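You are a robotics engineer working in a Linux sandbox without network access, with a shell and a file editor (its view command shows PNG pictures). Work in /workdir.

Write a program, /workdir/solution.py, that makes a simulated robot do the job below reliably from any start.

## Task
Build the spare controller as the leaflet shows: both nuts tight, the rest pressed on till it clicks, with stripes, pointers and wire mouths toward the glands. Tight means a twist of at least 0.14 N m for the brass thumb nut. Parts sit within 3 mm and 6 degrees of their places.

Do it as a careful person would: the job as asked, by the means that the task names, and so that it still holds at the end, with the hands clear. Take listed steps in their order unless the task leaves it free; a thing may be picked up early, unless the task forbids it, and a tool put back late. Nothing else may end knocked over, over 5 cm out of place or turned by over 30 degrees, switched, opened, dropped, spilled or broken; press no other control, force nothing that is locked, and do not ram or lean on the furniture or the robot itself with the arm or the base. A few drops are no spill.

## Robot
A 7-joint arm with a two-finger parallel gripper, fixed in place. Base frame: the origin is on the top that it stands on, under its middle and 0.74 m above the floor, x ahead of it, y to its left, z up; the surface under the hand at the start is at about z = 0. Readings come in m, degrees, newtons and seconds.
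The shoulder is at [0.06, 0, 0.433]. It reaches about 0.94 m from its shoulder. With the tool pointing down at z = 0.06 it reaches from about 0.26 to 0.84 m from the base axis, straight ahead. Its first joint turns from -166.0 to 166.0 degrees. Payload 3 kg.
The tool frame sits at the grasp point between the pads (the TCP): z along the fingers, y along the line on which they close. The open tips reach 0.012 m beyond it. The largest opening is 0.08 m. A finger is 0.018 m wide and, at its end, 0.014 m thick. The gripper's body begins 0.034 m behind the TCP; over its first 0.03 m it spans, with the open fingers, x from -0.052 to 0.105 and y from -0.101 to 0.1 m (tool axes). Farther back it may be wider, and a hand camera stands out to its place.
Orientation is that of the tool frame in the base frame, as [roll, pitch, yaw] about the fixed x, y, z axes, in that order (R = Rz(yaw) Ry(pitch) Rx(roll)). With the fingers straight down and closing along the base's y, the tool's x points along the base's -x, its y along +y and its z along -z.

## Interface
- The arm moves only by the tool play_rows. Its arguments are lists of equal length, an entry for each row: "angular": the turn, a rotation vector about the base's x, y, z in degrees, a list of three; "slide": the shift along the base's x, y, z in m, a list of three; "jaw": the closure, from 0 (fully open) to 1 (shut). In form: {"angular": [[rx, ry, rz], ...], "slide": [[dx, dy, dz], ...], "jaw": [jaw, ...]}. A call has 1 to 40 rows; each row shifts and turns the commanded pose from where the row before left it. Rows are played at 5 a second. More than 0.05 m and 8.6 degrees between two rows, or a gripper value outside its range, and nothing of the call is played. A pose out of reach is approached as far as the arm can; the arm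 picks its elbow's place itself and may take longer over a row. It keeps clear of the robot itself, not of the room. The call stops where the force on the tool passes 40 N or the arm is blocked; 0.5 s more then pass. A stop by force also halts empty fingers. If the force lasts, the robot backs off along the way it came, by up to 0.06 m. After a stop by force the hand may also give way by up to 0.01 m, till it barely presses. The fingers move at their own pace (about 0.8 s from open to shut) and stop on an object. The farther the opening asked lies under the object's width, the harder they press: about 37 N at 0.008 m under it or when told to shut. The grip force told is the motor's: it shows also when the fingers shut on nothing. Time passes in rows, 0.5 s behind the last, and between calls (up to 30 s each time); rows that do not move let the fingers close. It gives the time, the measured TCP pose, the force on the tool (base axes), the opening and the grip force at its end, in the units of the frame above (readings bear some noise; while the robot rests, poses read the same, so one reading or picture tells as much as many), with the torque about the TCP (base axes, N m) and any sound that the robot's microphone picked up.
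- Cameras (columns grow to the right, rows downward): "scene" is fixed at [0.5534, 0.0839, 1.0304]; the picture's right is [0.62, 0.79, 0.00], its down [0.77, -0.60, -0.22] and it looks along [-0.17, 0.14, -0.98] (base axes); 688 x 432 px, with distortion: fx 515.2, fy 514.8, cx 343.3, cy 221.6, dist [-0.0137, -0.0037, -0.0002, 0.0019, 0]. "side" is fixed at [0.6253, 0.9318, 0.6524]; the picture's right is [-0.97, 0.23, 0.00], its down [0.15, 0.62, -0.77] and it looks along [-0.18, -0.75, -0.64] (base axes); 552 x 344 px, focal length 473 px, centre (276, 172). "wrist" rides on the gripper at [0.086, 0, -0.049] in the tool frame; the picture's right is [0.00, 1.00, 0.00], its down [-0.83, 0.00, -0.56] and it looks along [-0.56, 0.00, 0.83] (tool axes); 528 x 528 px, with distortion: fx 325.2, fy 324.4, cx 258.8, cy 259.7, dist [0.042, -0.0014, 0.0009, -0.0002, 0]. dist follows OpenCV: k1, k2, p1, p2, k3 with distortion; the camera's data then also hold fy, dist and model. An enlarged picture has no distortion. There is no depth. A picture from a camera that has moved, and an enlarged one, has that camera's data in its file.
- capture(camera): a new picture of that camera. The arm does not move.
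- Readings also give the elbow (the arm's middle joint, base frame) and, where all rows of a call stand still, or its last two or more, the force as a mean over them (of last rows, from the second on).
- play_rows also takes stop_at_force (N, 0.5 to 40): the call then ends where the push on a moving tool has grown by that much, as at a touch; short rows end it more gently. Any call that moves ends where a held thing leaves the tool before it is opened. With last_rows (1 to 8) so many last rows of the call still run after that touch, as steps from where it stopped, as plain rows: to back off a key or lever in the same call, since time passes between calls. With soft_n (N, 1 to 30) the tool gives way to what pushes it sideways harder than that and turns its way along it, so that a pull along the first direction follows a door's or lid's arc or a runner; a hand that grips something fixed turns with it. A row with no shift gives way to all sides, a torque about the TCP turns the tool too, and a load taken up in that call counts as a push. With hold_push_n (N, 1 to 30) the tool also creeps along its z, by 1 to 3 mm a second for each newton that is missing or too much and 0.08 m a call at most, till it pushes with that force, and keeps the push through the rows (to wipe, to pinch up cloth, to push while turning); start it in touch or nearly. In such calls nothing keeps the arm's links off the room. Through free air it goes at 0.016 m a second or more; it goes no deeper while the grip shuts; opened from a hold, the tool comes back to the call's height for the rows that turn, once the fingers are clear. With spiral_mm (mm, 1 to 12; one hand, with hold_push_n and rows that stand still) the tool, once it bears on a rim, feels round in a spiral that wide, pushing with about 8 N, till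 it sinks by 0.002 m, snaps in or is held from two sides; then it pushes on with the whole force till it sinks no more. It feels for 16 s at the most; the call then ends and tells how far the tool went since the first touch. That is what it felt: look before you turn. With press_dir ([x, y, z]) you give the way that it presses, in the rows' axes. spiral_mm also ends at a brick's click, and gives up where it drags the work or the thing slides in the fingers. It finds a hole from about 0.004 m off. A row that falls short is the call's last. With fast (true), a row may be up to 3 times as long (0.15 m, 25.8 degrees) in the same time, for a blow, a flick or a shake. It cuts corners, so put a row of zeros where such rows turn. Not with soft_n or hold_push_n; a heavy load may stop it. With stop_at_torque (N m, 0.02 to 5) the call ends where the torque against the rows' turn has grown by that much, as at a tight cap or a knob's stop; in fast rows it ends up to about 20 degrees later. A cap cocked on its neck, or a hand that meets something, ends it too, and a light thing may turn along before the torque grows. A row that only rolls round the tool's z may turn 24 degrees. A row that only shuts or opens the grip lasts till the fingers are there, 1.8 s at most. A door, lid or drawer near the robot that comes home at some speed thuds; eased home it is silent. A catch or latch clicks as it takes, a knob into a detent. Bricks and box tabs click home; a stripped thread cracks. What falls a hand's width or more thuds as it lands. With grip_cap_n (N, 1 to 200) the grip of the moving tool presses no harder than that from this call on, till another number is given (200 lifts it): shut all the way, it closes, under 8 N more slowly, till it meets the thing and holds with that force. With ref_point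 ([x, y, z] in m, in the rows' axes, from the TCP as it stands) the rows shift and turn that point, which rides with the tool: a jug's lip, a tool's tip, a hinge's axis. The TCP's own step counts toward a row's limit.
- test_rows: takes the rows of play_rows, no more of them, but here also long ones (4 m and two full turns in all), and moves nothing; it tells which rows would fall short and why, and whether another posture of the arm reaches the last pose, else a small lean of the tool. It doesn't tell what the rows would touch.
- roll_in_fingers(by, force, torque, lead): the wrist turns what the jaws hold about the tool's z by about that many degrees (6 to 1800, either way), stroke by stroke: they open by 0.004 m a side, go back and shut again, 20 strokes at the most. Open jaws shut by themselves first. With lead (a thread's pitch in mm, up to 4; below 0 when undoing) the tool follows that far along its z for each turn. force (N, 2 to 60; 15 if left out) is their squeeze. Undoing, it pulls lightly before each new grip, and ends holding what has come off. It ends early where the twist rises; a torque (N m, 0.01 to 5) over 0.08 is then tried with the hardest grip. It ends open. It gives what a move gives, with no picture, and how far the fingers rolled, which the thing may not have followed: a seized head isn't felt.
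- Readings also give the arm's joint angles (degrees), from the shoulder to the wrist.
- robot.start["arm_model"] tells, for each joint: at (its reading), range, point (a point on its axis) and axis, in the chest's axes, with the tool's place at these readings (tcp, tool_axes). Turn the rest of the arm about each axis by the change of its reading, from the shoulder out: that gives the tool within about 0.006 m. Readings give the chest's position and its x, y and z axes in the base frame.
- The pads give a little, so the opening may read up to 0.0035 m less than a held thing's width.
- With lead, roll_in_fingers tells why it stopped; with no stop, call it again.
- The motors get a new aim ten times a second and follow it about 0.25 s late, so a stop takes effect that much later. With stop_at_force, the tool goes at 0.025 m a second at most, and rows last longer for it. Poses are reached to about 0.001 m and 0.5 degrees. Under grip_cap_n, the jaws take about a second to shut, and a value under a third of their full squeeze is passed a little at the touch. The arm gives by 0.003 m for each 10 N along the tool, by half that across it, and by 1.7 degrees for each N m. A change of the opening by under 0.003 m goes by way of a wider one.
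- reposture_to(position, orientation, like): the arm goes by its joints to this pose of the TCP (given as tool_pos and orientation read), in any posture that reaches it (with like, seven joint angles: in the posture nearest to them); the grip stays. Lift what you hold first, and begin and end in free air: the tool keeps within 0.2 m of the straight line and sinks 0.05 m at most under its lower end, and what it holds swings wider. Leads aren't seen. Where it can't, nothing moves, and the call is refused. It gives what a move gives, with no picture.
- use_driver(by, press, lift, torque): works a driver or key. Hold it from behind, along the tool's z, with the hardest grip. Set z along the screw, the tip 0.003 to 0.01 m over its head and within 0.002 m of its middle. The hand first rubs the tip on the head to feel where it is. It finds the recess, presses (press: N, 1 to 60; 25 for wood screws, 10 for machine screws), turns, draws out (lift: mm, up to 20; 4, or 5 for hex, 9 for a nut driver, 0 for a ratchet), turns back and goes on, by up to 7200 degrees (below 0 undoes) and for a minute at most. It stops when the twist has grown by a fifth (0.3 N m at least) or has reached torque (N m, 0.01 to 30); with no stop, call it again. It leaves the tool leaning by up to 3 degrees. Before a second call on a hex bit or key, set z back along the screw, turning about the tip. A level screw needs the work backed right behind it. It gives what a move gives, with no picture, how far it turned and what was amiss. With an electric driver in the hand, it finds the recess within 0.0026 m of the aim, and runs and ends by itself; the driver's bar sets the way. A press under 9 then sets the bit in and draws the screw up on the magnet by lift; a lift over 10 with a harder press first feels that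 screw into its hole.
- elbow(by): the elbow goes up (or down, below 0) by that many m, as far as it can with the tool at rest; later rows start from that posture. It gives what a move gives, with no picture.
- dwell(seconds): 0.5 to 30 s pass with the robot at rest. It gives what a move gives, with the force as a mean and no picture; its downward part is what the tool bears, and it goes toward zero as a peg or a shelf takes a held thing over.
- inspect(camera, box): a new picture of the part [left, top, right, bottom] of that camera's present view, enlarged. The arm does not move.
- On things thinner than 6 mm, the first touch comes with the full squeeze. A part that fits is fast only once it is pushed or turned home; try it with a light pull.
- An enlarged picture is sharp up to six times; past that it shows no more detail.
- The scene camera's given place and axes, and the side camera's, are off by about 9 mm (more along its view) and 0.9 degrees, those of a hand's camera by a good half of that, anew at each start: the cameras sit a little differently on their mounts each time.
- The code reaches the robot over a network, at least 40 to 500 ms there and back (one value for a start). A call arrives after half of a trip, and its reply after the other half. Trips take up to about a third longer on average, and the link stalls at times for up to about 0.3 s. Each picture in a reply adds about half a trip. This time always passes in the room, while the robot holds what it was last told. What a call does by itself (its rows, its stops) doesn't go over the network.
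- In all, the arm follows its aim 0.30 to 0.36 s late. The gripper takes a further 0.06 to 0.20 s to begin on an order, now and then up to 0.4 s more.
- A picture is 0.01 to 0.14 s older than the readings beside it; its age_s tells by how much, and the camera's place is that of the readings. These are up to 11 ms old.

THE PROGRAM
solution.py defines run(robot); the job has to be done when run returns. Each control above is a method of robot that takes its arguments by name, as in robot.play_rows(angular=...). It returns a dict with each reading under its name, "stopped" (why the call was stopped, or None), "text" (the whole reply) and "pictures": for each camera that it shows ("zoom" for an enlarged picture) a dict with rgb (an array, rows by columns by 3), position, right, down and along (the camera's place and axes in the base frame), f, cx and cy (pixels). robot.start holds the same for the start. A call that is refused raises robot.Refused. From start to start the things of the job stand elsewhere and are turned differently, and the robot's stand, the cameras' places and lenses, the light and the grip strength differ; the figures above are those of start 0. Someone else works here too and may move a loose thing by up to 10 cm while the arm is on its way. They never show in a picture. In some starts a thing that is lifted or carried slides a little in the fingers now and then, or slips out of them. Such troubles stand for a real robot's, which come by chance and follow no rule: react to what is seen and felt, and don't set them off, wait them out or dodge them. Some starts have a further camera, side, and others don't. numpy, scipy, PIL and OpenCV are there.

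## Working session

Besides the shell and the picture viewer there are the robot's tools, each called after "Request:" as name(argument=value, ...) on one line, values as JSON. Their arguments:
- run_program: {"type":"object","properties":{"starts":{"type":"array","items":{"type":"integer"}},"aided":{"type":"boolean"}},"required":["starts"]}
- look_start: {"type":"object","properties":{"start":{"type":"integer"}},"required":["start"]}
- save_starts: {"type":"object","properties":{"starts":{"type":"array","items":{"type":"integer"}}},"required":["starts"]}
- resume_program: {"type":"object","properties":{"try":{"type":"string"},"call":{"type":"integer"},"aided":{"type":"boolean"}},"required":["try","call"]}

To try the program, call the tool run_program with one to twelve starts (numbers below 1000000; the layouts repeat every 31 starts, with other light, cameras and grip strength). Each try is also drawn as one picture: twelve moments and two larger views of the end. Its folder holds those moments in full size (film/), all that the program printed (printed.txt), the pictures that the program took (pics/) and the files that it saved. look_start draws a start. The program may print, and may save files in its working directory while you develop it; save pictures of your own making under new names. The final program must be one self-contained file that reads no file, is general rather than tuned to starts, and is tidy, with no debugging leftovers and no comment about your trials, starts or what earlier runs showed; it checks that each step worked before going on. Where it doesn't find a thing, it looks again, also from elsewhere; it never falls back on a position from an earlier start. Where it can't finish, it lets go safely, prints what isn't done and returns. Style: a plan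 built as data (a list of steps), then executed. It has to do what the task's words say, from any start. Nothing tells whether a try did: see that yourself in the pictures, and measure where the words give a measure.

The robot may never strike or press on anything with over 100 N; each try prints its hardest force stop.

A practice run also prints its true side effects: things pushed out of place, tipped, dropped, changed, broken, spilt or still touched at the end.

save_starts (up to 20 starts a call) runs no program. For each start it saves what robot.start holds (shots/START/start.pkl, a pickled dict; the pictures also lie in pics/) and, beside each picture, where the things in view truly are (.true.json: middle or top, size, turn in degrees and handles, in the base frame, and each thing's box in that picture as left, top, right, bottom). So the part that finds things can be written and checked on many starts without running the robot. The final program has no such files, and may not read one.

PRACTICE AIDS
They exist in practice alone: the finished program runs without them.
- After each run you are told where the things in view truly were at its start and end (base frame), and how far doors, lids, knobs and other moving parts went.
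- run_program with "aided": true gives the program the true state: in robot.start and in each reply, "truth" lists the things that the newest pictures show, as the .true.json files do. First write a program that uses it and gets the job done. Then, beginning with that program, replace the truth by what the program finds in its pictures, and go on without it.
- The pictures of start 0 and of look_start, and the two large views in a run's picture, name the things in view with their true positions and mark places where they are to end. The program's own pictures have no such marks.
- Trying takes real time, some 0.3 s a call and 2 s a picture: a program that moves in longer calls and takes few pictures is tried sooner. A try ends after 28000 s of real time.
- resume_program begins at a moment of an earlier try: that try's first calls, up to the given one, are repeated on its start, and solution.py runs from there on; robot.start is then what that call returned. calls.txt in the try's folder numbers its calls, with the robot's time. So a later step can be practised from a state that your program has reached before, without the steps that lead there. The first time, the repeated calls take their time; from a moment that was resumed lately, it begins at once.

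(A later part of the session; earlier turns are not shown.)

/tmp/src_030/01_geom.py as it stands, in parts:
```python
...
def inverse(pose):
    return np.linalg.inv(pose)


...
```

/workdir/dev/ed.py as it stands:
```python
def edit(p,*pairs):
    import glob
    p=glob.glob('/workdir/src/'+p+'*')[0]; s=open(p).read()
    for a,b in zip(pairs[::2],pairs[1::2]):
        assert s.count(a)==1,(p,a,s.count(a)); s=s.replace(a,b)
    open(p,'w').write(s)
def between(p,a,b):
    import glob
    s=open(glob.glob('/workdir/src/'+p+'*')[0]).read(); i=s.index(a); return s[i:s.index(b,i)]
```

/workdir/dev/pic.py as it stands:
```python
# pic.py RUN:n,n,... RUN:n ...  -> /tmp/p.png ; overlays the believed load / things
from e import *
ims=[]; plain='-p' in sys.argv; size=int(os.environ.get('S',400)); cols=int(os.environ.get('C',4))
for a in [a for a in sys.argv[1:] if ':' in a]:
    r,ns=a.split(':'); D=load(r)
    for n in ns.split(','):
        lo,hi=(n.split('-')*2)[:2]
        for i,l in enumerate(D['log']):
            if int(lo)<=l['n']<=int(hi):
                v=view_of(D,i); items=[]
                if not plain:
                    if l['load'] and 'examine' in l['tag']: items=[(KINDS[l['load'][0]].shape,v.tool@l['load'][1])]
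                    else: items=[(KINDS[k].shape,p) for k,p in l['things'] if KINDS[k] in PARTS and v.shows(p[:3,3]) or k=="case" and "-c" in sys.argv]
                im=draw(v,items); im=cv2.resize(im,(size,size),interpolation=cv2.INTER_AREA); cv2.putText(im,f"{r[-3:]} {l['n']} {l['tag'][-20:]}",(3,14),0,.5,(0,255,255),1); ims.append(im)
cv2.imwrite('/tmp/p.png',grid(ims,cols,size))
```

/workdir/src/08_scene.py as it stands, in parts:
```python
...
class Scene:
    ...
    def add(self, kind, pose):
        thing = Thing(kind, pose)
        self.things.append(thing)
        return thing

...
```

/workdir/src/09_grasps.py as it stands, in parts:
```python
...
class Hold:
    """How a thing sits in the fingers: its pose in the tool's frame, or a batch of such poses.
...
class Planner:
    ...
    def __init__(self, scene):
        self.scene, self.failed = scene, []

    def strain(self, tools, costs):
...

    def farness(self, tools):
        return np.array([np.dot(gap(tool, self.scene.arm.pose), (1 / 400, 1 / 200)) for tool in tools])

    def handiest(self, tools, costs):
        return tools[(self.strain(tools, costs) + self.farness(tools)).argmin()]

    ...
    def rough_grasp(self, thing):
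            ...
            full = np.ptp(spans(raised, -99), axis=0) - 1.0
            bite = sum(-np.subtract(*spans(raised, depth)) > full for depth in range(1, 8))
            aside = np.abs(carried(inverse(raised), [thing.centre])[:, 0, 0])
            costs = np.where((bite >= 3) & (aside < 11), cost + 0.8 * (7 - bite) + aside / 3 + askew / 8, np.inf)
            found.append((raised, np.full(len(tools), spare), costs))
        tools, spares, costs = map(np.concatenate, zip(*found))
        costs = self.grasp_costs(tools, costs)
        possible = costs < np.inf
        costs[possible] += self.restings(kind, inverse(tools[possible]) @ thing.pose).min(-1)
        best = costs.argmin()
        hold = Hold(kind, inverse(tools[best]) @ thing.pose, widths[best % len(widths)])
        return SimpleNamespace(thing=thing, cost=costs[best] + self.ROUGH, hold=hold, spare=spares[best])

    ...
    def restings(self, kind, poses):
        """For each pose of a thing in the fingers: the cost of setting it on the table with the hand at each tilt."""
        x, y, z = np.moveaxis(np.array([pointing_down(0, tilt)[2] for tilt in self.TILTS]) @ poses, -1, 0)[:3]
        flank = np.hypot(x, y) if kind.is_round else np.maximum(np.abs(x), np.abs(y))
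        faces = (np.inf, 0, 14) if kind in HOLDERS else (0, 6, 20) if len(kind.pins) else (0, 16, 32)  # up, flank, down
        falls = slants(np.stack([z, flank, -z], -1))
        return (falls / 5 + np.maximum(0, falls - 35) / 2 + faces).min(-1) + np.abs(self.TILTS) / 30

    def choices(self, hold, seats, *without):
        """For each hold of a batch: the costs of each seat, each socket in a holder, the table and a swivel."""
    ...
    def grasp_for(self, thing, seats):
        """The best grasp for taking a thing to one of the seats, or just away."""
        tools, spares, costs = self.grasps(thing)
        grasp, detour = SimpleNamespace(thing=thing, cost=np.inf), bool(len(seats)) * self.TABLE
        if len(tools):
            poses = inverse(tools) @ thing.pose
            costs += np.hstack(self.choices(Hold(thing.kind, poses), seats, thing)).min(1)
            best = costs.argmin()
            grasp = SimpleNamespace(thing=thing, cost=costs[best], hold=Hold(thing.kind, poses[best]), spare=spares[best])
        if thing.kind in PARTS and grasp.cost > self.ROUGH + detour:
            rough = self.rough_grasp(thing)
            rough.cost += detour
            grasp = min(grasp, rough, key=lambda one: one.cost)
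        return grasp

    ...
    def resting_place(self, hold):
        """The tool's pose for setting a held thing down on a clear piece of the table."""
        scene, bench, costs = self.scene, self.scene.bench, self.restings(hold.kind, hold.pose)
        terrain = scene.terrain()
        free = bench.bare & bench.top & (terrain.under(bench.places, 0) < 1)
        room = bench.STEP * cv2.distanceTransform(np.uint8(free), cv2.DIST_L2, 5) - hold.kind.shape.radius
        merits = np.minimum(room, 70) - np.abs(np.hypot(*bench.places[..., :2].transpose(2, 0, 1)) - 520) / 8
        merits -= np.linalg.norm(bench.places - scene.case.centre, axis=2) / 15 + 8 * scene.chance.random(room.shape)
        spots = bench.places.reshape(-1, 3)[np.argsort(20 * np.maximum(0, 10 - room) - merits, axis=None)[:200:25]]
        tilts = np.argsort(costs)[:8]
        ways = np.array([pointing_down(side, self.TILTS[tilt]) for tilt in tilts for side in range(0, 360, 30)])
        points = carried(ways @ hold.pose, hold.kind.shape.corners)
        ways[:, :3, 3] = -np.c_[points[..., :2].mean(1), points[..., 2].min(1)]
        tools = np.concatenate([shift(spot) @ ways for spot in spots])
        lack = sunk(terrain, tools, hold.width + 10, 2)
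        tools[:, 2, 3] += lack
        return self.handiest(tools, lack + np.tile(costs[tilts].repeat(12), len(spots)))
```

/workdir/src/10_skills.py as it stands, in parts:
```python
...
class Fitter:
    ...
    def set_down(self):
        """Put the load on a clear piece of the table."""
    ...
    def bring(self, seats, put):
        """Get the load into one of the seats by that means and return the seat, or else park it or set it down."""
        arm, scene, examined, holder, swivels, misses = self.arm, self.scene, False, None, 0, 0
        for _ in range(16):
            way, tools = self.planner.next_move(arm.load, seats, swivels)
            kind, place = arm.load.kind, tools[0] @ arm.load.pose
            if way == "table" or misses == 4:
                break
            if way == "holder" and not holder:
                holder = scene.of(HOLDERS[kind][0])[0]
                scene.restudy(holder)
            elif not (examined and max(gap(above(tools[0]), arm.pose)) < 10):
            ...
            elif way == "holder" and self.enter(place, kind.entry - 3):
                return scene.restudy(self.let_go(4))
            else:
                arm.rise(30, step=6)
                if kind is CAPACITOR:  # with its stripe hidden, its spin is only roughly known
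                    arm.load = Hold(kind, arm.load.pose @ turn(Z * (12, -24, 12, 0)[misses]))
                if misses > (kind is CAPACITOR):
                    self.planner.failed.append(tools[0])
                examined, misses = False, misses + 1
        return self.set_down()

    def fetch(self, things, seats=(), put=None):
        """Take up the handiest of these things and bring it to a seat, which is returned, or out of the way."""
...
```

```bash
cd /workdir/dev; cat > t.py <<'EOF'
from ed import *
edit('09',
"""        self.scene, self.failed = scene, []
""",
"""        self.scene = scene
        self.failed, self.vain = [], []  # the tool's poses where something failed, and holds that led to no seat
""",
"""            best = costs.argmin()
            grasp = SimpleNamespace(thing=thing, cost=costs[best], hold=Hold(thing.kind, poses[best]), spare=spares[best])
""",
"""            for vain in self.vain:
                costs += 4 * (vain.kind is thing.kind) * ((poses * vain.pose)[:, :3, :3].sum((1, 2)) > 2.7)
            best = costs.argmin()
            grasp = SimpleNamespace(thing=thing, cost=costs[best], hold=Hold(thing.kind, poses[best]), spare=spares[best])
""")
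edit('10',
"""        arm, scene, examined, holder, swivels, misses = self.arm, self.scene, False, None, 0, 0
""",
"""        arm, scene, first = self.arm, self.scene, self.arm.load
        examined, holder, swivels, misses = False, None, 0, 0
""",
"""                examined, misses = False, misses + 1
        return self.set_down()
""",
"""                examined, misses = False, misses + 1
        self.planner.vain += [first] * bool(len(seats))
        return self.set_down()
""")
EOF
python3 t.py; cd ..; ./mk dev/hook.py /tmp/x.py; cd dev; export OMP_NUM_THREADS=1; TIP=1 python3 fake.py 20 | grep -v HIT; cat /tmp/x.py
```

```text
== layout 20
four-way plug: no way was found to get the 4-way plug into its place
four-way plug: no way was found to get the 4-way plug into its place
   | capac r471 c7 t0 l90 ROUGH TABLE | relay r469 c1 t0 l90 TABLE | circu r454 c0 t0 l0 | thumb r449 c1 t0 l0 | thumb r443 c1 t0 l0 | capac r766 c2 t0 l90 sw | capac r518 c7 t2 l90 sw HOLDER | capac r637 c0 t0 l-0 | relay r429 c2 t0 l90 sw | fuse r246 c22 t15 l105 ROUGH TABLE | fuse r452 c6 t0 l90 sw | 2-way r483 c4 t0 l90 sw | 3-way r593 c25 t30 l150 TABLE | 3-way r528 c5 t0 l90 sw | 4-way r810 c4 t0 l90 TABLE | 4-way r523 c8 t0 l90 TABLE | 4-way r525 c12 t0 l90 TABLE | 4-way r521 c16 t0 l90 TABLE | 4-way r525 c18 t0 l-90 TABLE | 4-way r527 c20 t0 l90 TABLE | 4-way r521 c22 t0 l-90 TABLE | 4-way r519 c22 t45 l135 TABLE | 4-way r519 c24 t0 l90 ROUGH TABLE | 4-way r537 c24 t0 l90 ROUGH TABLE | 4-way r541 c24 t0 l90 ROUGH TABLE | 4-way r541 c24 t0 l90 ROUGH TABLE | 4-way r537 c24 t0 l90 ROUGH TABLE | 4-way r543 c24 t0 l90 ROUGH TABLE | 4-way r532 c24 t0 l90 ROUGH TABLE | 4-way r519 c24 t0 l90 ROUGH TABLE | 4-way r530 c24 t0 l90 ROUGH TABLE | 4-way r537 c24 t0 l90 ROUGH TABLE | 4-way r526 c24 t0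 l90 ROUGH TABLE | 4-way r536 c24 t0 l90 ROUGH TABLE | 4-way r525 c24 t0 l90 ROUGH TABLE | 4-way r523 c24 t0 l90 ROUGH TABLE | 4-way r517 c24 t0 l90 ROUGH TABLE | 4-way r529 c24 t0 l90 ROUGH TABLE
   LEFT four-way plug sim 1763 calls 759 cpu 128 305 MB
Job.ATTEMPTS=6; LIMIT=2800
```

```bash
cd /workdir/dev; cat > t.py <<'EOF'
from ed import *
edit('09',
"""            costs += np.hstack(self.choices(Hold(thing.kind, poses), seats, thing)).min(1)
            for vain in self.vain:
                costs += 4 * (vain.kind is thing.kind) * ((poses * vain.pose)[:, :3, :3].sum((1, 2)) > 2.7)
""",
"""            costs += np.hstack(self.choices(Hold(thing.kind, poses), seats, thing)).min(1) + self.distrust(thing.kind, poses)
""",
"""        costs[possible] += self.restings(kind, inverse(tools[possible]) @ thing.pose).min(-1)
""",
"""        poses = inverse(tools[possible]) @ thing.pose
        costs[possible] += self.restings(kind, poses).min(-1) + self.distrust(kind, poses)
""",
"""    def farness(self, tools):
""",
'''    def distrust(self, kind, poses):
        """For each pose of a thing in the fingers: a cost for each time that it was held much like that in vain."""
        return 4 * sum((poses * hold.pose)[:, :3, :3].sum((1, 2)) > 2.7 for hold in self.vain if hold.kind is kind)

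    def farness(self, tools):
''',
"""        return self.handiest(tools, lack + np.tile(costs[tilts].repeat(12), len(spots)))""",
"""        whims = 3 * scene.chance.random(12) * any(vain.kind is hold.kind for vain in self.vain)  # to get out of a rut
        return self.handiest(tools, lack + np.tile(np.add.outer(costs[tilts], whims).ravel(), len(spots)))""")
EOF
python3 t.py; cd ..; ./mk dev/hook.py /tmp/x.py; cd dev; export OMP_NUM_THREADS=1; TIP=1 python3 fake.py 20 | grep -v HIT
```

```text
== layout 20
   short (np.float64(5.542290904623136), np.float64(0.8668087898541782)) [  7.  41.  -6. 164. -10. -25.   5.]
both knobs: knobwasn't caught by the fingers
   short (np.float64(5.374874036493624), np.float64(0.8421374221052373)) [  6.  41.  -6. 164. -10. -25. -15.]
both knobs: knobwasn't caught by the fingers
   | capac r471 c7 t0 l90 ROUGH TABLE | relay r469 c1 t0 l90 TABLE | circu r454 c0 t0 l0 | thumb r449 c1 t0 l0 | thumb r443 c1 t0 l0 | capac r766 c2 t0 l90 sw | capac r518 c7 t2 l90 sw HOLDER | capac r637 c0 t0 l0 | relay r414 c2 t0 l90 sw | fuse r246 c22 t15 l105 ROUGH TABLE | fuse r523 c6 t0 l90 sw | 2-way r483 c4 t0 l90 sw | 3-way r593 c25 t30 l150 TABLE | 3-way r551 c5 t0 l90 sw | 4-way r810 c4 t0 l90 TABLE | 4-way r510 c8 t0 l90 TABLE | 4-way r515 c12 t0 l90 TABLE | 4-way r491 c16 t15 l75 sw | knob r331 c2 t0 l0 | knob r331 c3 t0 l0
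   LEFT both knobs sim 1093 calls 431 cpu 72 305 MB
```

Request:
run_program(starts=[107,108,109,110,111,112,113], aided=true)

```text
start 107: the program ran to its end; ended at 1503 s after 620 calls; force stops 0; side effects: none; picture: runs/031_start107/film.png
truly, at the start (base frame, m): circuit board middle [0.225, 0.091, 0.013], turned -40.0 degrees; capacitor middle [0.554, -0.247, 0.011], turned -77.0 degrees; capacitor middle [0.77, -0.095, 0.011], turned -42.0 degrees; relay middle [0.59, 0.03, 0.009], turned -176.0 degrees; blade fuse middle [0.797, -0.271, 0.004], turned 166.0 degrees; two-way terminal plug middle [0.481, -0.239, 0.012], turned 154.0 degrees; three-way terminal plug middle [0.31, -0.144, 0.012], turned 50.0 degrees; four-way terminal plug middle [0.506, -0.017, 0.02], turned -167.0 degrees; control knob middle [0.453, -0.11, 0.009], turned -64.0 degrees; control knob middle [0.373, -0.072, 0.009], turned 89.0 degrees; brass thumb nut middle [0.286, 0.175, 0.01], turned -158.0 degrees; brass thumb nut middle [0.497, -0.201, 0.01], turned 159.0 degrees; long parts holder middle [0.626, -0.18, 0.007], turned -45.0 degrees
truly, at the end (base frame, m): circuit board middle [0.456, 0.017, 0.029], turned -45.0 degrees; capacitor middle [0.477, 0.043, 0.04], turned -45.0 degrees; capacitor middle [0.453, 0.066, 0.04], turned -45.0 degrees; relay middle [0.418, 0.052, 0.036], turned -45.0 degrees; blade fuse middle [0.484, -0.01, 0.034], turned -45.0 degrees; two-way terminal plug middle [0.395, 0.027, 0.031], turned -45.0 degrees; three-way terminal plug middle [0.422, 0.0, 0.031], turned -45.0 degrees; four-way terminal plug middle [0.454, -0.031, 0.031], turned -44.0 degrees; control knob middle [0.527, -0.005, 0.035],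 turned -44.0 degrees; control knob middle [0.504, 0.017, 0.035], turned -46.0 degrees; brass thumb nut middle [0.431, 0.094, 0.027], turned -141.0 degrees; brass thumb nut middle [0.497, -0.043, 0.027], turned 85.0 degrees; leaflet middle [0.635, 0.197, 0.133], turned -45.0 degrees; long parts holder middle [0.626, -0.18, 0.007], turned -45.0 degrees
[116 280] stock lacking [] 469 MB
[361 890] REFUSED reposture_to it found no way there; nothing moved
[439 1081] fuse: the fuse isn't where it was put
[620 1503] The controller is built.
[620 1503] end 149 pictures 2064 s real 170 s cpu 469 MB

start 108: the program ran to its end; ended at 1718 s after 670 calls; force stops 0; side effects: none; picture: runs/031_start108/film.png
truly, at the start (base frame, m): circuit board middle [0.659, 0.338, 0.013], turned -110.0 degrees; capacitor middle [0.648, 0.025, 0.011], turned -169.0 degrees; capacitor middle [0.444, 0.137, 0.011], turned 38.0 degrees; relay middle [0.384, -0.101, 0.009], turned -55.0 degrees; blade fuse middle [0.562, 0.126, 0.012], turned 32.0 degrees; two-way terminal plug middle [0.225, 0.042, 0.012], turned 40.0 degrees; three-way terminal plug middle [0.472, -0.242, 0.012], turned -67.0 degrees; four-way terminal plug middle [0.319, -0.072, 0.018], turned -122.0 degrees; control knob middle [0.5, 0.241, 0.009], turned -10.0 degrees; control knob middle [0.789, 0.173, 0.009], turned -180.0 degrees; brass thumb nut middle [0.27, 0.009, 0.01], turned 30.0 degrees; brass thumb nut middle [0.755, 0.233, 0.01], turned 179.0 degrees; short parts holder middle [0.413, -0.13, 0.007], turned -127.0 degrees; leaflet middle [0.724, -0.12, 0.133], turned -136.0 degrees; long parts holder middle [0.331, -0.028, 0.007], turned -133.0 degrees; pump casing middle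 [0.237, -0.357, 0.065], turned -135.0 degrees
truly, at the end (base frame, m): circuit board middle [0.548, 0.074, 0.029], turned -134.0 degrees; capacitor middle [0.574, 0.054, 0.041], turned -134.0 degrees; capacitor middle [0.596, 0.076, 0.04], turned -134.0 degrees; relay middle [0.583, 0.112, 0.035], turned 46.0 degrees; blade fuse middle [0.521, 0.047, 0.033], turned 46.0 degrees; two-way terminal plug middle [0.557, 0.135, 0.031], turned -135.0 degrees; three-way terminal plug middle [0.531, 0.108, 0.031], turned -134.0 degrees; four-way terminal plug middle [0.5, 0.076, 0.031], turned -134.0 degrees; control knob middle [0.548, 0.026, 0.035], turned -137.0 degrees; control knob middle [0.526, 0.003, 0.035], turned -135.0 degrees; brass thumb nut middle [0.487, 0.033, 0.027], turned 11.0 degrees; brass thumb nut middle [0.624, 0.1, 0.027], turned 128.0 degrees; long parts holder middle [0.331, -0.028, 0.007], turned -133.0 degrees; short parts holder middle [0.42, -0.131, 0.007], turned -127.0 degrees; leaflet middle [0.724, -0.12, 0.133], turned -136.0 degrees
[117 313] stock lacking [] 467 MB
[311 828] seated capacitor 2 False [0.1 0.1 0.3 0.5 0.  0.2] 0.47 0.2 err [ 0.1  1.1 -0.5] yaw -0 tilt 0/1 click
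[346 928] enter capacitor False [ 0.   0.7  7.2  0.1  0.  -0.5]
[498 1303] seated fuse 2 True [ 0.1  0.4  0.9 -4.1 -2.5  0. ] 0.56 1.68 err [-0.5  0.1 -0.6] yaw -0 tilt 5/5 click
[502 1314] seated fuse 4 True [ 0.1  0.5  1.2 -4.1 -2.6  0.1] 0.56 1.7 err [-0.5  0.1 -0.3] yaw -0 tilt 5/5 click
[520 1359] two-way plug: the 2-way plug wasn't caught by the fingers
[670 1718] The controller is built.
[670 1718] end 161 pictures 2308 s real 179 s cpu 467 MB

start 109: the program ran to its end; ended at 700 s after 256 calls; force stops 0; side effects: none; picture: runs/031_start109/film.png
truly, at the start (base frame, m): circuit board middle [0.111, -0.225, 0.013], turned -122.0 degrees; capacitor middle [0.039, -0.468, 0.011], turned 141.0 degrees; capacitor middle [0.087, -0.621, 0.011], turned -97.0 degrees; relay middle [0.088, -0.426, 0.009], turned -92.0 degrees; blade fuse middle [0.043, -0.417, 0.004], turned 179.0 degrees; two-way terminal plug middle [0.285, -0.408, 0.02], turned 6.0 degrees; three-way terminal plug middle [0.215, -0.493, 0.012], turned 121.0 degrees; four-way terminal plug middle [0.334, -0.431, 0.012], turned -56.0 degrees; control knob middle [0.266, -0.224, 0.009], turned 77.0 degrees; control knob middle [0.325, -0.246, 0.009], turned 138.0 degrees; brass thumb nut middle [0.157, -0.413, 0.01], turned -16.0 degrees; brass thumb nut middle [0.25, -0.089, 0.01], turned -15.0 degrees
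truly, at the end (base frame, m): circuit board middle [0.235, -0.359, 0.029], turned -90.0 degrees; capacitor middle [0.039, -0.468, 0.011], turned 141.0 degrees; capacitor middle [0.087, -0.621, 0.011], turned -97.0 degrees; relay middle [0.088, -0.426, 0.009], turned -92.0 degrees; blade fuse middle [0.043, -0.417, 0.004], turned 179.0 degrees; two-way terminal plug middle [0.433, -0.107, 0.012], turned 0.0 degrees; three-way terminal plug middle [0.215, -0.493, 0.012], turned 121.0 degrees; four-way terminal plug middle [0.334, -0.431, 0.012], turned -56.0 degrees; control knob middle [0.266, -0.224, 0.009], turned 77.0 degrees; control knob middle [0.325, -0.246, 0.009], turned 138.0 degrees; brass thumb nut middle [0.157, -0.413, 0.01], turned -16.0 degrees; brass thumb nut middle [0.271, -0.288, 0.027], turned -74.0 degrees; leaflet middle [0.469, -0.43, 0.133], turned -90.0 degrees; short parts holder middle [0.3, -0.6, 0.007], turned -90.0 degrees; long parts holder middle [0.215, -0.62, 0.007], turned -90.0 degrees
[116 316] stock lacking [] 469 MB
[176 473] REFUSED reposture_to it found no way there; nothing moved
[225 614] both nuts tight: the thumb nut leaves the fingers no room
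[231 627] both nuts tight: the thumb nut leaves the fingers no room
[237 640] both nuts tight: the thumb nut leaves the fingers no room
[243 657] both nuts tight: the thumb nut leaves the fingers no room
[249 674] both nuts tight: the thumb nut leaves the fingers no room
[255 689] both nuts tight: the thumb nut leaves the fingers no room
[256 700] Not done: both nuts tight; check of the board; both capacitors; relay; fuse; two-way plug; three-way plug; four-way plug; both knobs; last check
[256 700] end 84 pictures 890 s real 122 s cpu 469 MB

start 110: the program ran to its end; ended at 1472 s after 593 calls; force stops 0; side effects: none; picture: runs/031_start110/film.png
truly, at the start (base frame, m): circuit board middle [0.125, 0.358, 0.013], turned 15.0 degrees; capacitor middle [0.531, 0.214, 0.011], turned 114.0 degrees; capacitor middle [0.675, 0.228, 0.011], turned 126.0 degrees; relay middle [0.625, 0.367, 0.012], turned 177.0 degrees; blade fuse middle [0.618, 0.26, 0.004], turned -113.0 degrees; two-way terminal plug middle [0.483, 0.178, 0.012], turned -76.0 degrees; three-way terminal plug middle [0.47, 0.357, 0.02], turned -137.0 degrees; four-way terminal plug middle [0.752, 0.232, 0.012], turned 137.0 degrees; control knob middle [0.452, 0.446, 0.009], turned 33.0 degrees; control knob middle [0.383, 0.193, 0.009], turned -126.0 degrees; brass thumb nut middle [0.377, 0.438, 0.01], turned -136.0 degrees; brass thumb nut middle [0.464, 0.128, 0.01], turned -180.0 degrees
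truly, at the end (base frame, m): circuit board middle [0.46, 0.335, 0.029], turned 0.0 degrees; capacitor middle [0.424, 0.368, 0.04], turned 0.0 degrees; capacitor middle [0.457, 0.368, 0.04], turned 0.0 degrees; relay middle [0.408, 0.334, 0.035], turned 0.0 degrees; blade fuse middle [0.499, 0.335, 0.034], turned 0.0 degrees; two-way terminal plug middle [0.41, 0.3, 0.032], turned 0.0 degrees; three-way terminal plug middle [0.448, 0.299, 0.031], turned 0.0 degrees; four-way terminal plug middle [0.492, 0.299, 0.031], turned 0.0 degrees; control knob middle [0.526, 0.369, 0.035], turned 1.0 degrees; control knob middle [0.494, 0.369, 0.035], turned 0.0 degrees; brass thumb nut middle [0.388, 0.371, 0.027], turned -135.0 degrees; brass thumb nut middle [0.532, 0.321, 0.027], turned -167.0 degrees
[113 279] stock lacking [] 469 MB
[218 552] both nuts tight: the thumb nut wasn't caught by the fingers
[579 1426] seated capacitor 3 False [-0.6  0.1  0.1 -0.2  0.9  0.3] 0.32 0.26 err [ 0.2  0.9 -0.7] yaw 0 tilt 1/1 click
[583 1433] seated capacitor 3 False [ 0.2  0.1  0.5 -0.1  1.1 -0.8] 0.33 0.03 err [ 0.1  0.8 -0.3] yaw -1 tilt 1/1 click
[587 1442] seated capacitor 2 False [  0.6   0.7   0.8  -0.2   0.8 -10.8] 0.44 0.03 err [ 0.3  1.4 -0. ] yaw -11 tilt 1/1 click
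[593 1472] The controller is built.
[593 1472] end 148 pictures 1903 s real 182 s cpu 469 MB

start 111: the program ran to its end; ended at 1771 s after 739 calls; force stops 0; side effects: none; picture: runs/031_start111/film.png
truly, at the start (base frame, m): circuit board middle [0.194, 0.297, 0.013], turned -75.0 degrees; capacitor middle [0.366, 0.234, 0.011], turned 172.0 degrees; capacitor middle [0.569, 0.389, 0.011], turned 122.0 degrees; relay middle [0.651, 0.175, 0.009], turned 58.0 degrees; blade fuse middle [0.371, 0.394, 0.004], turned -179.0 degrees; two-way terminal plug middle [0.533, 0.069, 0.012], turned -26.0 degrees; three-way terminal plug middle [0.736, 0.136, 0.012], turned 133.0 degrees; four-way terminal plug middle [0.867, 0.203, 0.012], turned 168.0 degrees; control knob middle [0.322, 0.167, 0.009], turned -157.0 degrees; control knob middle [0.314, 0.283, 0.009], turned 138.0 degrees; brass thumb nut middle [0.588, 0.146, 0.01], turned 38.0 degrees; brass thumb nut middle [0.482, 0.132, 0.01], turned -90.0 degrees; leaflet middle [0.51, 0.538, 0.133], turned 0.0 degrees; short parts holder middle [0.75, 0.35, 0.007], turned 0.0 degrees; long parts holder middle [0.77, 0.265, 0.007], turned 0.0 degrees
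truly, at the end (base frame, m): circuit board middle [0.511, 0.285, 0.029], turned 0.0 degrees; capacitor middle [0.506, 0.318, 0.04], turned 0.0 degrees; capacitor middle [0.474, 0.318, 0.04], turned 0.0 degrees; relay middle [0.459, 0.283, 0.035], turned 0.0 degrees; blade fuse middle [0.548, 0.285, 0.034], turned 0.0 degrees; two-way terminal plug middle [0.46, 0.249, 0.032], turned 0.0 degrees; three-way terminal plug middle [0.499, 0.249, 0.031], turned 0.0 degrees; four-way terminal plug middle [0.542, 0.249, 0.031], turned 0.0 degrees; control knob middle [0.577, 0.319, 0.035], turned -1.0 degrees; control knob middle [0.545, 0.319, 0.035], turned 0.0 degrees; brass thumb nut middle [0.438, 0.321, 0.027], turned -35.0 degrees; brass thumb nut middle [0.582, 0.271, 0.027], turned -168.0 degrees; leaflet middle [0.51, 0.538, 0.133], turned 0.0 degrees
[116 293] stock lacking [] 467 MB
[274 699] enter capacitor False [-7.  -7.4  6.1  0.1 -0.4 -0.4]
[283 727] enter capacitor False [-6.4 -6.4  6.1 -0.6 -0.1 -1.8]
[292 757] enter capacitor False [ 4.4 -2.9  4.7  1.2  0.2  0. ]
[301 784] enter capacitor False [-4.1 -7.6  8.8  0.2 -0.4 -1.7]
[690 1662] seated knob 2 True [-0.3 -0.4  0.7 -0.4  0.3 18.8] 0.52 1.88 err [-0.2 -0.9  0.2] yaw 1 tilt 1/0 click
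[694 1672] seated knob 4 True [-0.3 -0.4  0.7 -0.3  0.2 18.9] 0.51 1.77 err [-0.3 -0.9  0.2] yaw 1 tilt 0/0 click
[694 1672] both knobs: the knob doesn't sit in its place
[729 1740] seated capacitor 3 False [-0.4  0.1  0.4  0.1 -2.4  0.2] 0.41 0.27 err [ 0.  -0.2 -0.6] yaw -0 tilt 2/2 click
[734 1751] seated capacitor 3 False [-0.6  0.1  0.3  0.  -0.9  0. ] 0.42 0.2 err [ 0.2 -0.1 -0.7] yaw -0 tilt 1/1 click
[739 1770] The controller is built.
[739 1770] end 171 pictures 2450 s real 198 s cpu 467 MB

start 112: the program ran to its end; ended at 1582 s after 653 calls; force stops 0; side effects: none; picture: runs/031_start112/film.png
truly, at the start (base frame, m): circuit board middle [0.282, 0.024, 0.013], turned 115.0 degrees; capacitor middle [0.143, -0.508, 0.011], turned -32.0 degrees; capacitor middle [0.041, -0.629, 0.011], turned 84.0 degrees; relay middle [0.332, -0.767, 0.009], turned 164.0 degrees; blade fuse middle [0.114, -0.449, 0.004], turned -152.0 degrees; two-way terminal plug middle [0.404, -0.417, 0.012], turned 31.0 degrees; three-way terminal plug middle [0.126, -0.632, 0.012], turned 121.0 degrees; four-way terminal plug middle [0.46, -0.659, 0.012], turned -136.0 degrees; control knob middle [0.165, -0.357, 0.009], turned -152.0 degrees; control knob middle [0.298, -0.201, 0.009], turned -43.0 degrees; brass thumb nut middle [0.364, -0.386, 0.01], turned -142.0 degrees; brass thumb nut middle [0.359, -0.159, 0.01], turned -46.0 degrees; leaflet middle [0.544, -0.412, 0.133], turned -91.0 degrees
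truly, at the end (base frame, m): circuit board middle [0.285, -0.36, 0.029], turned -89.0 degrees; capacitor middle [0.318, -0.322, 0.04], turned -89.0 degrees; capacitor middle [0.318, -0.354, 0.04], turned -89.0 degrees; relay middle [0.283, -0.308, 0.035], turned 91.0 degrees; blade fuse middle [0.285, -0.397, 0.033], turned -89.0 degrees; two-way terminal plug middle [0.249, -0.31, 0.032], turned -90.0 degrees; three-way terminal plug middle [0.249, -0.348, 0.031], turned -90.0 degrees; four-way terminal plug middle [0.249, -0.392, 0.031], turned -89.0 degrees; control knob middle [0.32, -0.425, 0.035], turned -89.0 degrees; control knob middle [0.319, -0.393, 0.035], turned -91.0 degrees; brass thumb nut middle [0.271, -0.432, 0.027], turned 177.0 degrees; brass thumb nut middle [0.321, -0.288, 0.027], turned -89.0 degrees; leaflet middle [0.544, -0.412, 0.133], turned -91.0 degrees
[151 344] stock lacking [] 475 MB
[653 1582] The controller is built.
[653 1582] end 171 pictures 2060 s real 181 s cpu 475 MB

start 113: the program ran to its end; ended at 1742 s after 745 calls; force stops 0; side effects: none; picture: runs/031_start113/film.png
truly, at the start (base frame, m): circuit board middle [0.306, 0.336, 0.013], turned 19.0 degrees; capacitor middle [0.701, -0.311, 0.011], turned 149.0 degrees; capacitor middle [0.581, 0.008, 0.011], turned -165.0 degrees; relay middle [0.492, 0.021, 0.017], turned 120.0 degrees; blade fuse middle [0.247, 0.027, 0.004], turned 50.0 degrees; two-way terminal plug middle [0.44, -0.2, 0.012], turned 63.0 degrees; three-way terminal plug middle [0.553, -0.215, 0.012], turned 118.0 degrees; four-way terminal plug middle [0.801, -0.121, 0.012], turned -18.0 degrees; control knob middle [0.176, 0.088, 0.009], turned 173.0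 degrees; control knob middle [0.331, 0.009, 0.009], turned 156.0 degrees; brass thumb nut middle [0.379, -0.23, 0.01], turned -79.0 degrees; brass thumb nut middle [0.433, -0.12, 0.01], turned 132.0 degrees; leaflet middle [0.641, 0.198, 0.133], turned -44.0 degrees; short parts holder middle [0.672, -0.106, 0.007], turned -45.0 degrees; long parts holder middle [0.626, -0.18, 0.007], turned -45.0 degrees
truly, at the end (base frame, m): circuit board middle [0.456, 0.017, 0.029], turned -45.0 degrees; capacitor middle [0.477, 0.044, 0.04], turned -45.0 degrees; capacitor middle [0.454, 0.067, 0.04], turned -45.0 degrees; relay middle [0.418, 0.053, 0.035], turned 135.0 degrees; blade fuse middle [0.483, -0.009, 0.034], turned -45.0 degrees; two-way terminal plug middle [0.396, 0.027, 0.031], turned -45.0 degrees; three-way terminal plug middle [0.422, 0.0, 0.031], turned -45.0 degrees; four-way terminal plug middle [0.454, -0.031, 0.031], turned -45.0 degrees; control knob middle [0.504, 0.017, 0.035], turned -44.0 degrees; control knob middle [0.527, -0.005, 0.035], turned -45.0 degrees; brass thumb nut middle [0.431, 0.094, 0.027], turned -130.0 degrees; brass thumb nut middle [0.497, -0.043, 0.027], turned 41.0 degrees; leaflet middle [0.641, 0.198, 0.133], turned -44.0 degrees; short parts holder middle [0.67, -0.105, 0.007], turned -45.0 degrees; long parts holder middle [0.626, -0.181, 0.007], turned -45.0 degrees
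[114 284] stock lacking [] 469 MB
[507 1210] fuse: the fuse has slipped out of the fingers
[745 1742] The controller is built.
[745 1742] end 179 pictures 2314 s real 196 s cpu 469 MB
```

```bash
cd /workdir; dev/show 031_start109 215 240 | cut -c1-200; S=500 C=3 dev/pic.py 031_start109:226-231
```

```text
215 595 screw 11 {'fast': True, 'grip_cap_n': 200} [ 271.3 -287.7   41.3] t0 F[-0.5, 0.2, -0.1] w29.7 
216 597 screw 13 {'fast': True, 'grip_cap_n': 30, 'stop_at_torque': 0.18} [ 271.2 -288.6   41.1] t0 F[-0.1, 0.6, -1.0] w18.1 stopped in row 3: the torque grew by the amount asked; the commanded pose i
217 599 screw 2 {'fast': True, 'grip_cap_n': 200} [ 271.4 -288.1   41.4] t0 F[0.6, 0.7, 0.4] w29.9 
218 600 screw 1 {g200} [ 271.5 -288.7   41.2] t0 F[0.3, 0.8, 0.2] w29.9 
219 602 screw 8  [ 271.4 -288.8  100.4] t0 F[0.0, -0.4, 1.2] w29.9 
224 614 sits/go reposture_to  [ 349.1 -218.4  186.9] t20 F[-0.1, -0.2, 0.9] w29.9 
>> seated thumb nut 2 True [ 1.1 -0.8 -0.1  0.3 -0.2  0.8] 0.46 1.93 err [-0.  -0.2  0.6] yaw 0 tilt 1/0 
>> grasp thumb nut [ 157. -413.    9.] inf False
>> both nuts tight: the thumb nut leaves the fingers no room
>> study brass [ 157. -413.   15.] thumb nut [ 157. -413.   10.] t0 err [-0.  -0.3 -0.4] yaw 0 tilt 0/0 like 1.49 sup 0.45
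>> grasp thumb nut [ 157. -413.   10.] inf False
>> both nuts tight: the thumb nut leaves the fingers no room
>> study brass [ 157. -413.   15.] thumb nut [ 157. -413.    9.] t0 err [-0.2 -0.3 -1. ] yaw 0 tilt 0/0 like 1.54 sup 0.45
>> grasp thumb nut [ 157. -413.    9.] inf False
>> both nuts tight: the thumb nut leaves the fingers no roombash: dev/pic.py: Permission denied
```

```bash
cd /workdir; S=600 C=2 python3 dev/pic.py 031_start109:226-237; ls runs/031_start109/pics | tail -8
```

```text
289_zoom.json
289_zoom.png
291_zoom.json
291_zoom.png
293_zoom.json
293_zoom.png
295_zoom.json
295_zoom.png
```

View /tmp/p.png

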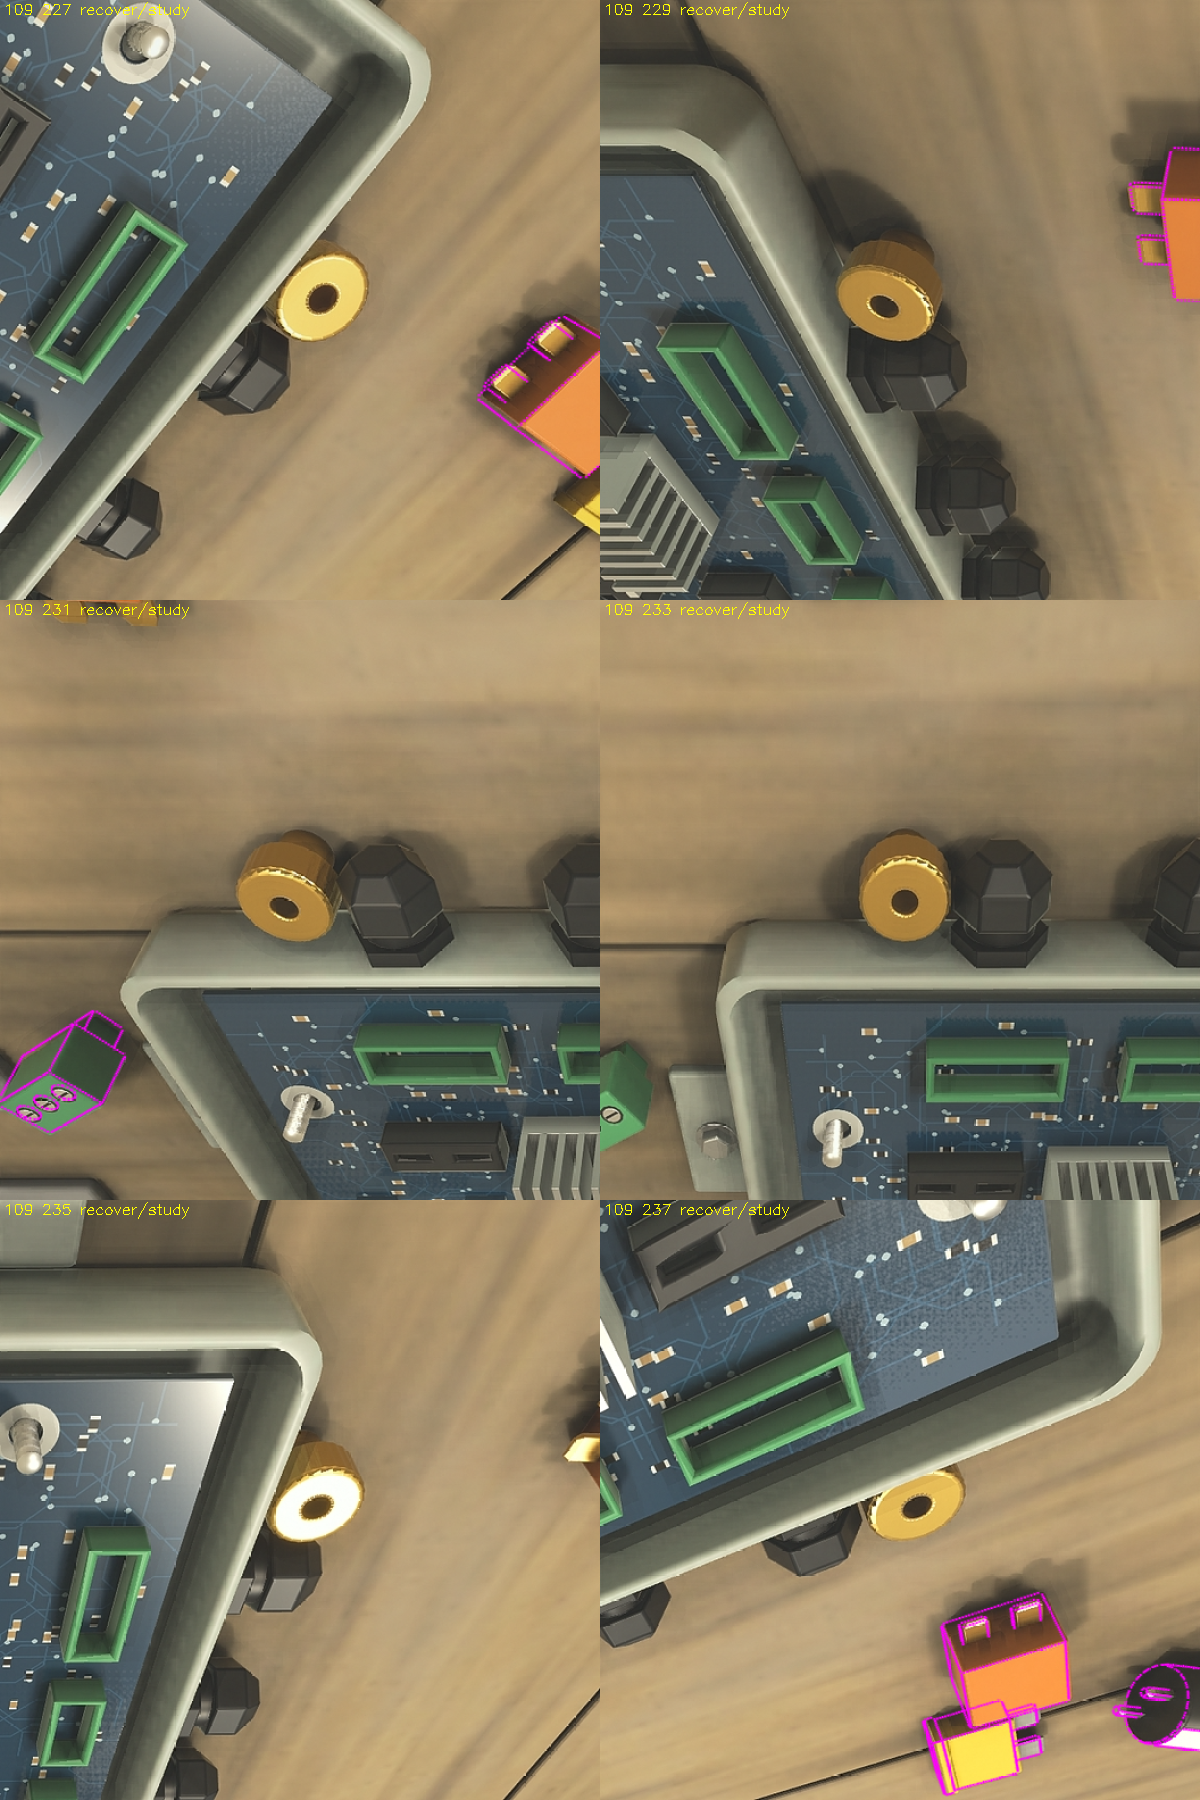

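```bash
cd /workdir; cat dev/e.py; dev/sq 031_start111 "both capac" | head -120
```

```text
import sys; sys.path.insert(0,'/workdir/dev')
from tools import *
use(globals())
import time
KINDS={k.name:k for k in (CASE,BOARD,SHORT_HOLDER,LONG_HOLDER,LEAFLET,PLATE,*PARTS)}
NAMES={'capacitor':'capac','relay':'relay','fuse':'blade fuse','2-way plug':'two-way','3-way plug':'three-way','4-way plug':'four-way','knob':'control knob','thumb nut':'thumb nut','circuit board':'circuit b','short holder':'short parts','long holder':'long parts'}
def grid(ims,n,s):
    ims=[cv2.resize(i,(s,s),interpolation=cv2.INTER_AREA) for i in ims]; ims+=[ims[0]*0]*(-len(ims)%n)
    return np.vstack([np.hstack(ims[i:i+n]) for i in range(0,len(ims),n)])
def view_of(D,i,fringe=4.):
    l=D['log'][i]; p=pic_of(l); v=View(p,camera_pose(p)@inverse(D['nominal']),D['mount'])
    for s in (0,180): v.usable[v.covered(FINGER.solids,v.tool@turn(Z*s)@shift(0,(l['w'] if l['w'] is not None else .08)*500,0),fringe*v.focus/100)]=0
    return v
class FakeArm:
    def __init__(s,D): s.kinematics=Kinematics(D['start']); s.mount=D['nominal']; s.load=None; s.joints=np.array(D['start']['joint angles']); s.pose=pose_of(D['start'])
def scene_of(D,wide=True):
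    S=Scene(FakeArm(D)); S.mount=D['mount']; S.wood=D['wood']; S.things=[Thing(KINDS[t[0]],t[1]) for t in D['things']]; S.case=S.of(CASE)[0]
    if wide:
        S.wide=[view_of(D,i) for i in range(20)]
        for i,v in enumerate(S.wide): judge_paints(v,S.wood,v.focus/(480 if i<8 else 400 if i<16 else 280))
        fixed=[t for t in S.things if t.kind not in PARTS]; S.claim(S.wide,fixed); S.bench=Bench(S.wide,fixed)
    return S
def truths(D,kind): return [np.array(t['centre'])*1000 for t in D['truth'] if NAMES[kind.name] in t['name']]
>> grasp capacitor [366. 230. 10.] 2.8 lean 90 w 22 bite 8.8 spare 6.0 
>> grasp capacitor [566. 387. 11.] 18.3 lean 90 w 35 bite 0.0 spare 6.0 ROUGH
>> confirm capacitor [ 0. -0.1 0. 0. -0. 0. ] 0.48 1.1 err [ 0.2 -0.5 -0.5] yaw 0 tilt 90/90
>> hold capacitor moved [-0.3 -0. -0.1 34.4 -0.3 -0.2] 0.49 lean 90 err [-0.2 -0.1 -0.1] yaw 36 tilt 45/45
264 670 swivel 1 {g4} [385.9 244.1 40.7] t45 w20.9 
265 676 swivel 28 {s10} [408.1 244.4 59. ] t0 w20.9 
>> hold capacitor moved [ 2.6 -0. 1.5 0.2 9.2 -0.7] 0.44 lean -9 err [-0.2 -0.2 -0.3] yaw 40 tilt 9/9
>> hold capacitor moved [ 0.1 -0. 1.4 0.2 -0.4 0.6] 0.43 lean -9 err [-0.6 1. -0.4] yaw 39 tilt 0/0
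273 690 press_in/enter 13 {s4} [506.6 319.1 65.5] t9 w20.7 sr 6: F
274 699 press_in/enter 3 {SPIRAL 10 4} [499.6 311.2 64.4] t9 w20.7 went: [-0.0068, -0.008, -0.0009]
>> enter capacitor False [-7. -7.4 6.1 0.1 -0.4 -0.4]
275 701 5 [497.3 311.6 90.9] t9 w20.7 
>> hold capacitor moved [0.3 0. 1.8 0.1 0.9 1.3] 0.47 lean -10 err [ 0.3 0.4 -0.3] yaw 51 tilt 1/1
282 712 press_in/enter 13 {s4} [507.9 320.1 67.3] t10 w20.4 sr 7: F
283 727 press_in/enter 3 {SPIRAL 10 4} [500.3 312.5 66.2] t10 w20.5 went: [-0.0077, -0.0077, -0.0012]
>> enter capacitor False [-6.4 -6.4 6.1 -0.6 -0.1 -1.8]
284 729 5 [496.5 313. 92.1] t10 w20.5 
>> hold capacitor moved [-0. -0. -1.2 -0.1 -0.8 -1.1] 0.43 lean -9 err [-0.4 -0.4 -0.3] yaw 26 tilt 1/1
291 740 press_in/enter 13 {s4} [506.3 317.3 66. ] t9 w20.5 sr 6: F
292 757 press_in/enter 3 {SPIRAL 10 4} [510.9 315.5 63.5] t8 w20.5 went: [0.0048, -0.0024, -0.0023]
>> enter capacitor False [ 4.4 -2.9 4.7 1.2 0.2 0. ]
293 759 5 [507.4 312.9 87.8] t8 w20.5 
>> hold capacitor moved [ 2.2 0. -1.6 0.3 12. 2.3] 0.39 lean -21 err [-1. 0.6 -0.3] yaw 37 tilt 12/11
>> hold capacitor moved [-0.1 0.1 0.2 0.3 0.4 0.7] 0.45 lean -21 err [-0.3 0.3 -0.6] yaw 36 tilt 1/1
300 768 press_in/enter 13 {s4} [475.2 319.1 67.8] t21 w20.2 sr 3: F
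301 784 press_in/enter 3 {SPIRAL 10 4} [469.9 311.8 66.5] t21 w20.4 went: [-0.0055, -0.0075, -0.0011]
>> enter capacitor False [-4.1 -7.6 8.8 0.2 -0.4 -1.7]
302 785 5 [469.4 312. 91.9] t21 w20.4 
>> move holder
306 797 set_down 15 {s2.5} [484.3 -38.1 23.5] t45 w20.4 sr 8: F
>> study black [473. -32. 16.] capacitor [470. -30. 11.] t90 err [ 0.2 -0.7 -0.1] yaw 0 tilt 90/90 like 1.70 sup 0.46
>> grasp capacitor [566. 387. 11.] 18.3 lean 90 w 35 bite 0.0 spare 6.0 ROUGH
>> grasp capacitor [470. -30. 11.] 3.1 lean 90 w 22 bite 7.3 spare 6.0 
>> confirm capacitor [ 0.6 -0.5 0. 0. 0. -0.2] 0.38 1.57 err [ 0.8 -1.3 -0.1] yaw -0 tilt 90/90
>> hold capacitor moved [-0.9 -0.1 -0.2 -3.6 0.2 -0. ] 0.48 lean 90 err [-0.2 0. 0.5] yaw 3 tilt 45/45
329 844 swivel 1 {g4} [388.4 245.1 38.9] t45 w21.1 
330 850 swivel 27 {s10} [407.3 245.4 57.8] t0 w21.3 
>> hold capacitor moved [ 4.4 -0.1 2.3 0.1 -8.1 0.7] 0.54 lean 8 err [-0.5 0.5 -0.9] yaw 1 tilt 8/8
>> hold capacitor moved [ 0. -0. -0. 0.1 -0. -0.1] 0.54 lean 8 err [ 0.7 0. -0.6] yaw 0 tilt 0/0
339 869 press_in/enter 13 {s4} [500.4 319.8 64. ] t8 w20.3 sr 9: F
340 876 press_in/enter 3 {SPIRAL 10 4} [499.3 320.1 58.7] t9 w20.3 went: [-0.0014, 0.0003, -0.0047] | heard: snap | SANK
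>> enter capacitor True [-1.8 0.6 0.4 -0.2 -0.4 -0.1]
>> seated capacitor 2 True [-0.3 -0. 0.8 -0.4 -2.5 0.3] 0.47 0.83 err [ 0.1 -0.3 -0.2] yaw 0 tilt 2/3 click
>> grasp capacitor [566. 387. 11.] 20.0 lean 90 w 38 bite 2.9 spare 11.0 ROUGH
>> confirm capacitor [ 0.2 -0.4 0. -0. 0. -0. ] 0.52 1.49 err [ 0.7 -0.7 -0.3] yaw 0 tilt 90/90
>> move table
360 920 set_down 21 {s2.5} [436.3 39.2 20.5] t0 w42.0 sr 17: F
>> study black [436. 40. 10.] capacitor [432. 41. 10.] t90 err [ 0.4 -0.4 -0.5] yaw 1 tilt 90/90 like 1.62 sup 0.49
>> grasp capacitor [432. 41. 10.] 8.1 lean 90 w 22 bite 7.3 spare 6.0 
>> confirm capacitor [-0.3 -0.1 0. -0. -0. 0. ] 0.53 0.99 err [ 0.1 -0.5 -0.5] yaw 1 tilt 90/90
>> hold capacitor moved [-0.5 -0.1 0.4 -3.3 -0.8 -0. ] 0.44 lean 91 err [ 0. -0.1 -0.6] yaw -0 tilt 56/56
386 969 swivel 1 {g4} [397.8 244.5 30.7] t36 w21.1 
387 974 swivel 25 {s10} [409. 243.7 45.8] t0 w21.0 
>> hold capacitor moved [ 9.1 -0. 2.6 -0.3 -23.5 1. ] 0.19 lean 24 err [-0.3 -0.5 1.6] yaw 0 tilt 23/18
>> move holder
>> flat short holder 0.42 err [ 0.2 -0.8 0. ] yaw 0 tilt 0/0
>> move holder
>> hold capacitor moved [ 0.6 0. 3.1 -0. 4.8 0.1] 0.39 lean 19 err [-0.3 0.1 -0. ] yaw 1 tilt 5/5
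>> move holder
>> hold capacitor moved [-0.1 -0. -0. 0. -0.3 -0.1] 0.39 lean 19 err [ 0.3 -0.6 -0.1] yaw 1 tilt 0/0
>> move holder
406 1027 enter 13 {s4} [697.8 359.9 34.2] t19 w20.6 
>> enter capacitor True [-0.2 0.3 0. -0.1 -0.1 -0.1]
>> study black [695. 349. 31.] capacitor [695. 350. 31.] t0 err [-0.1 -0.2 -0.8] yaw 0 tilt 0/0 like 1.37 sup 0.43
>> grasp capacitor [695. 350. 31.] 0.0 lean -0 w 22 bite 7.5 spare 6.0 
>> confirm capacitor [-0. 0.1 0. -0. 0. -0.2] 0.49 1.7 err [-0.1 -0.1 -0.8] yaw 0 tilt 0/0
>> hold capacitor moved [ 0.3 -0. -0. -0.5 0.2 -1.5] 0.45 lean -0 err [ 0.3 -0.4 -0.7] yaw 0 tilt 1/1
432 1079 press_in/enter 13 {s4} [478.8 317.4 62.3] t1 w20.5 sr 8: F
433 1088 press_in/enter 3 {SPIRAL 10 4} [477.9 317.5 56.5] t0 w20.5 went: [-0.0009, 0.0001, -0.0048] | heard: snap | SANK
>> enter capacitor True [-0.9 0.4 0.2 -0.5 0.3 -0.7]
>> seated capacitor 2 True [-0.4 -0.1 0.7 0. -0.9 0. ] 0.48 0.94 err [ 0.5 -0.2 -0.3] yaw -0 tilt 1/1 click
```

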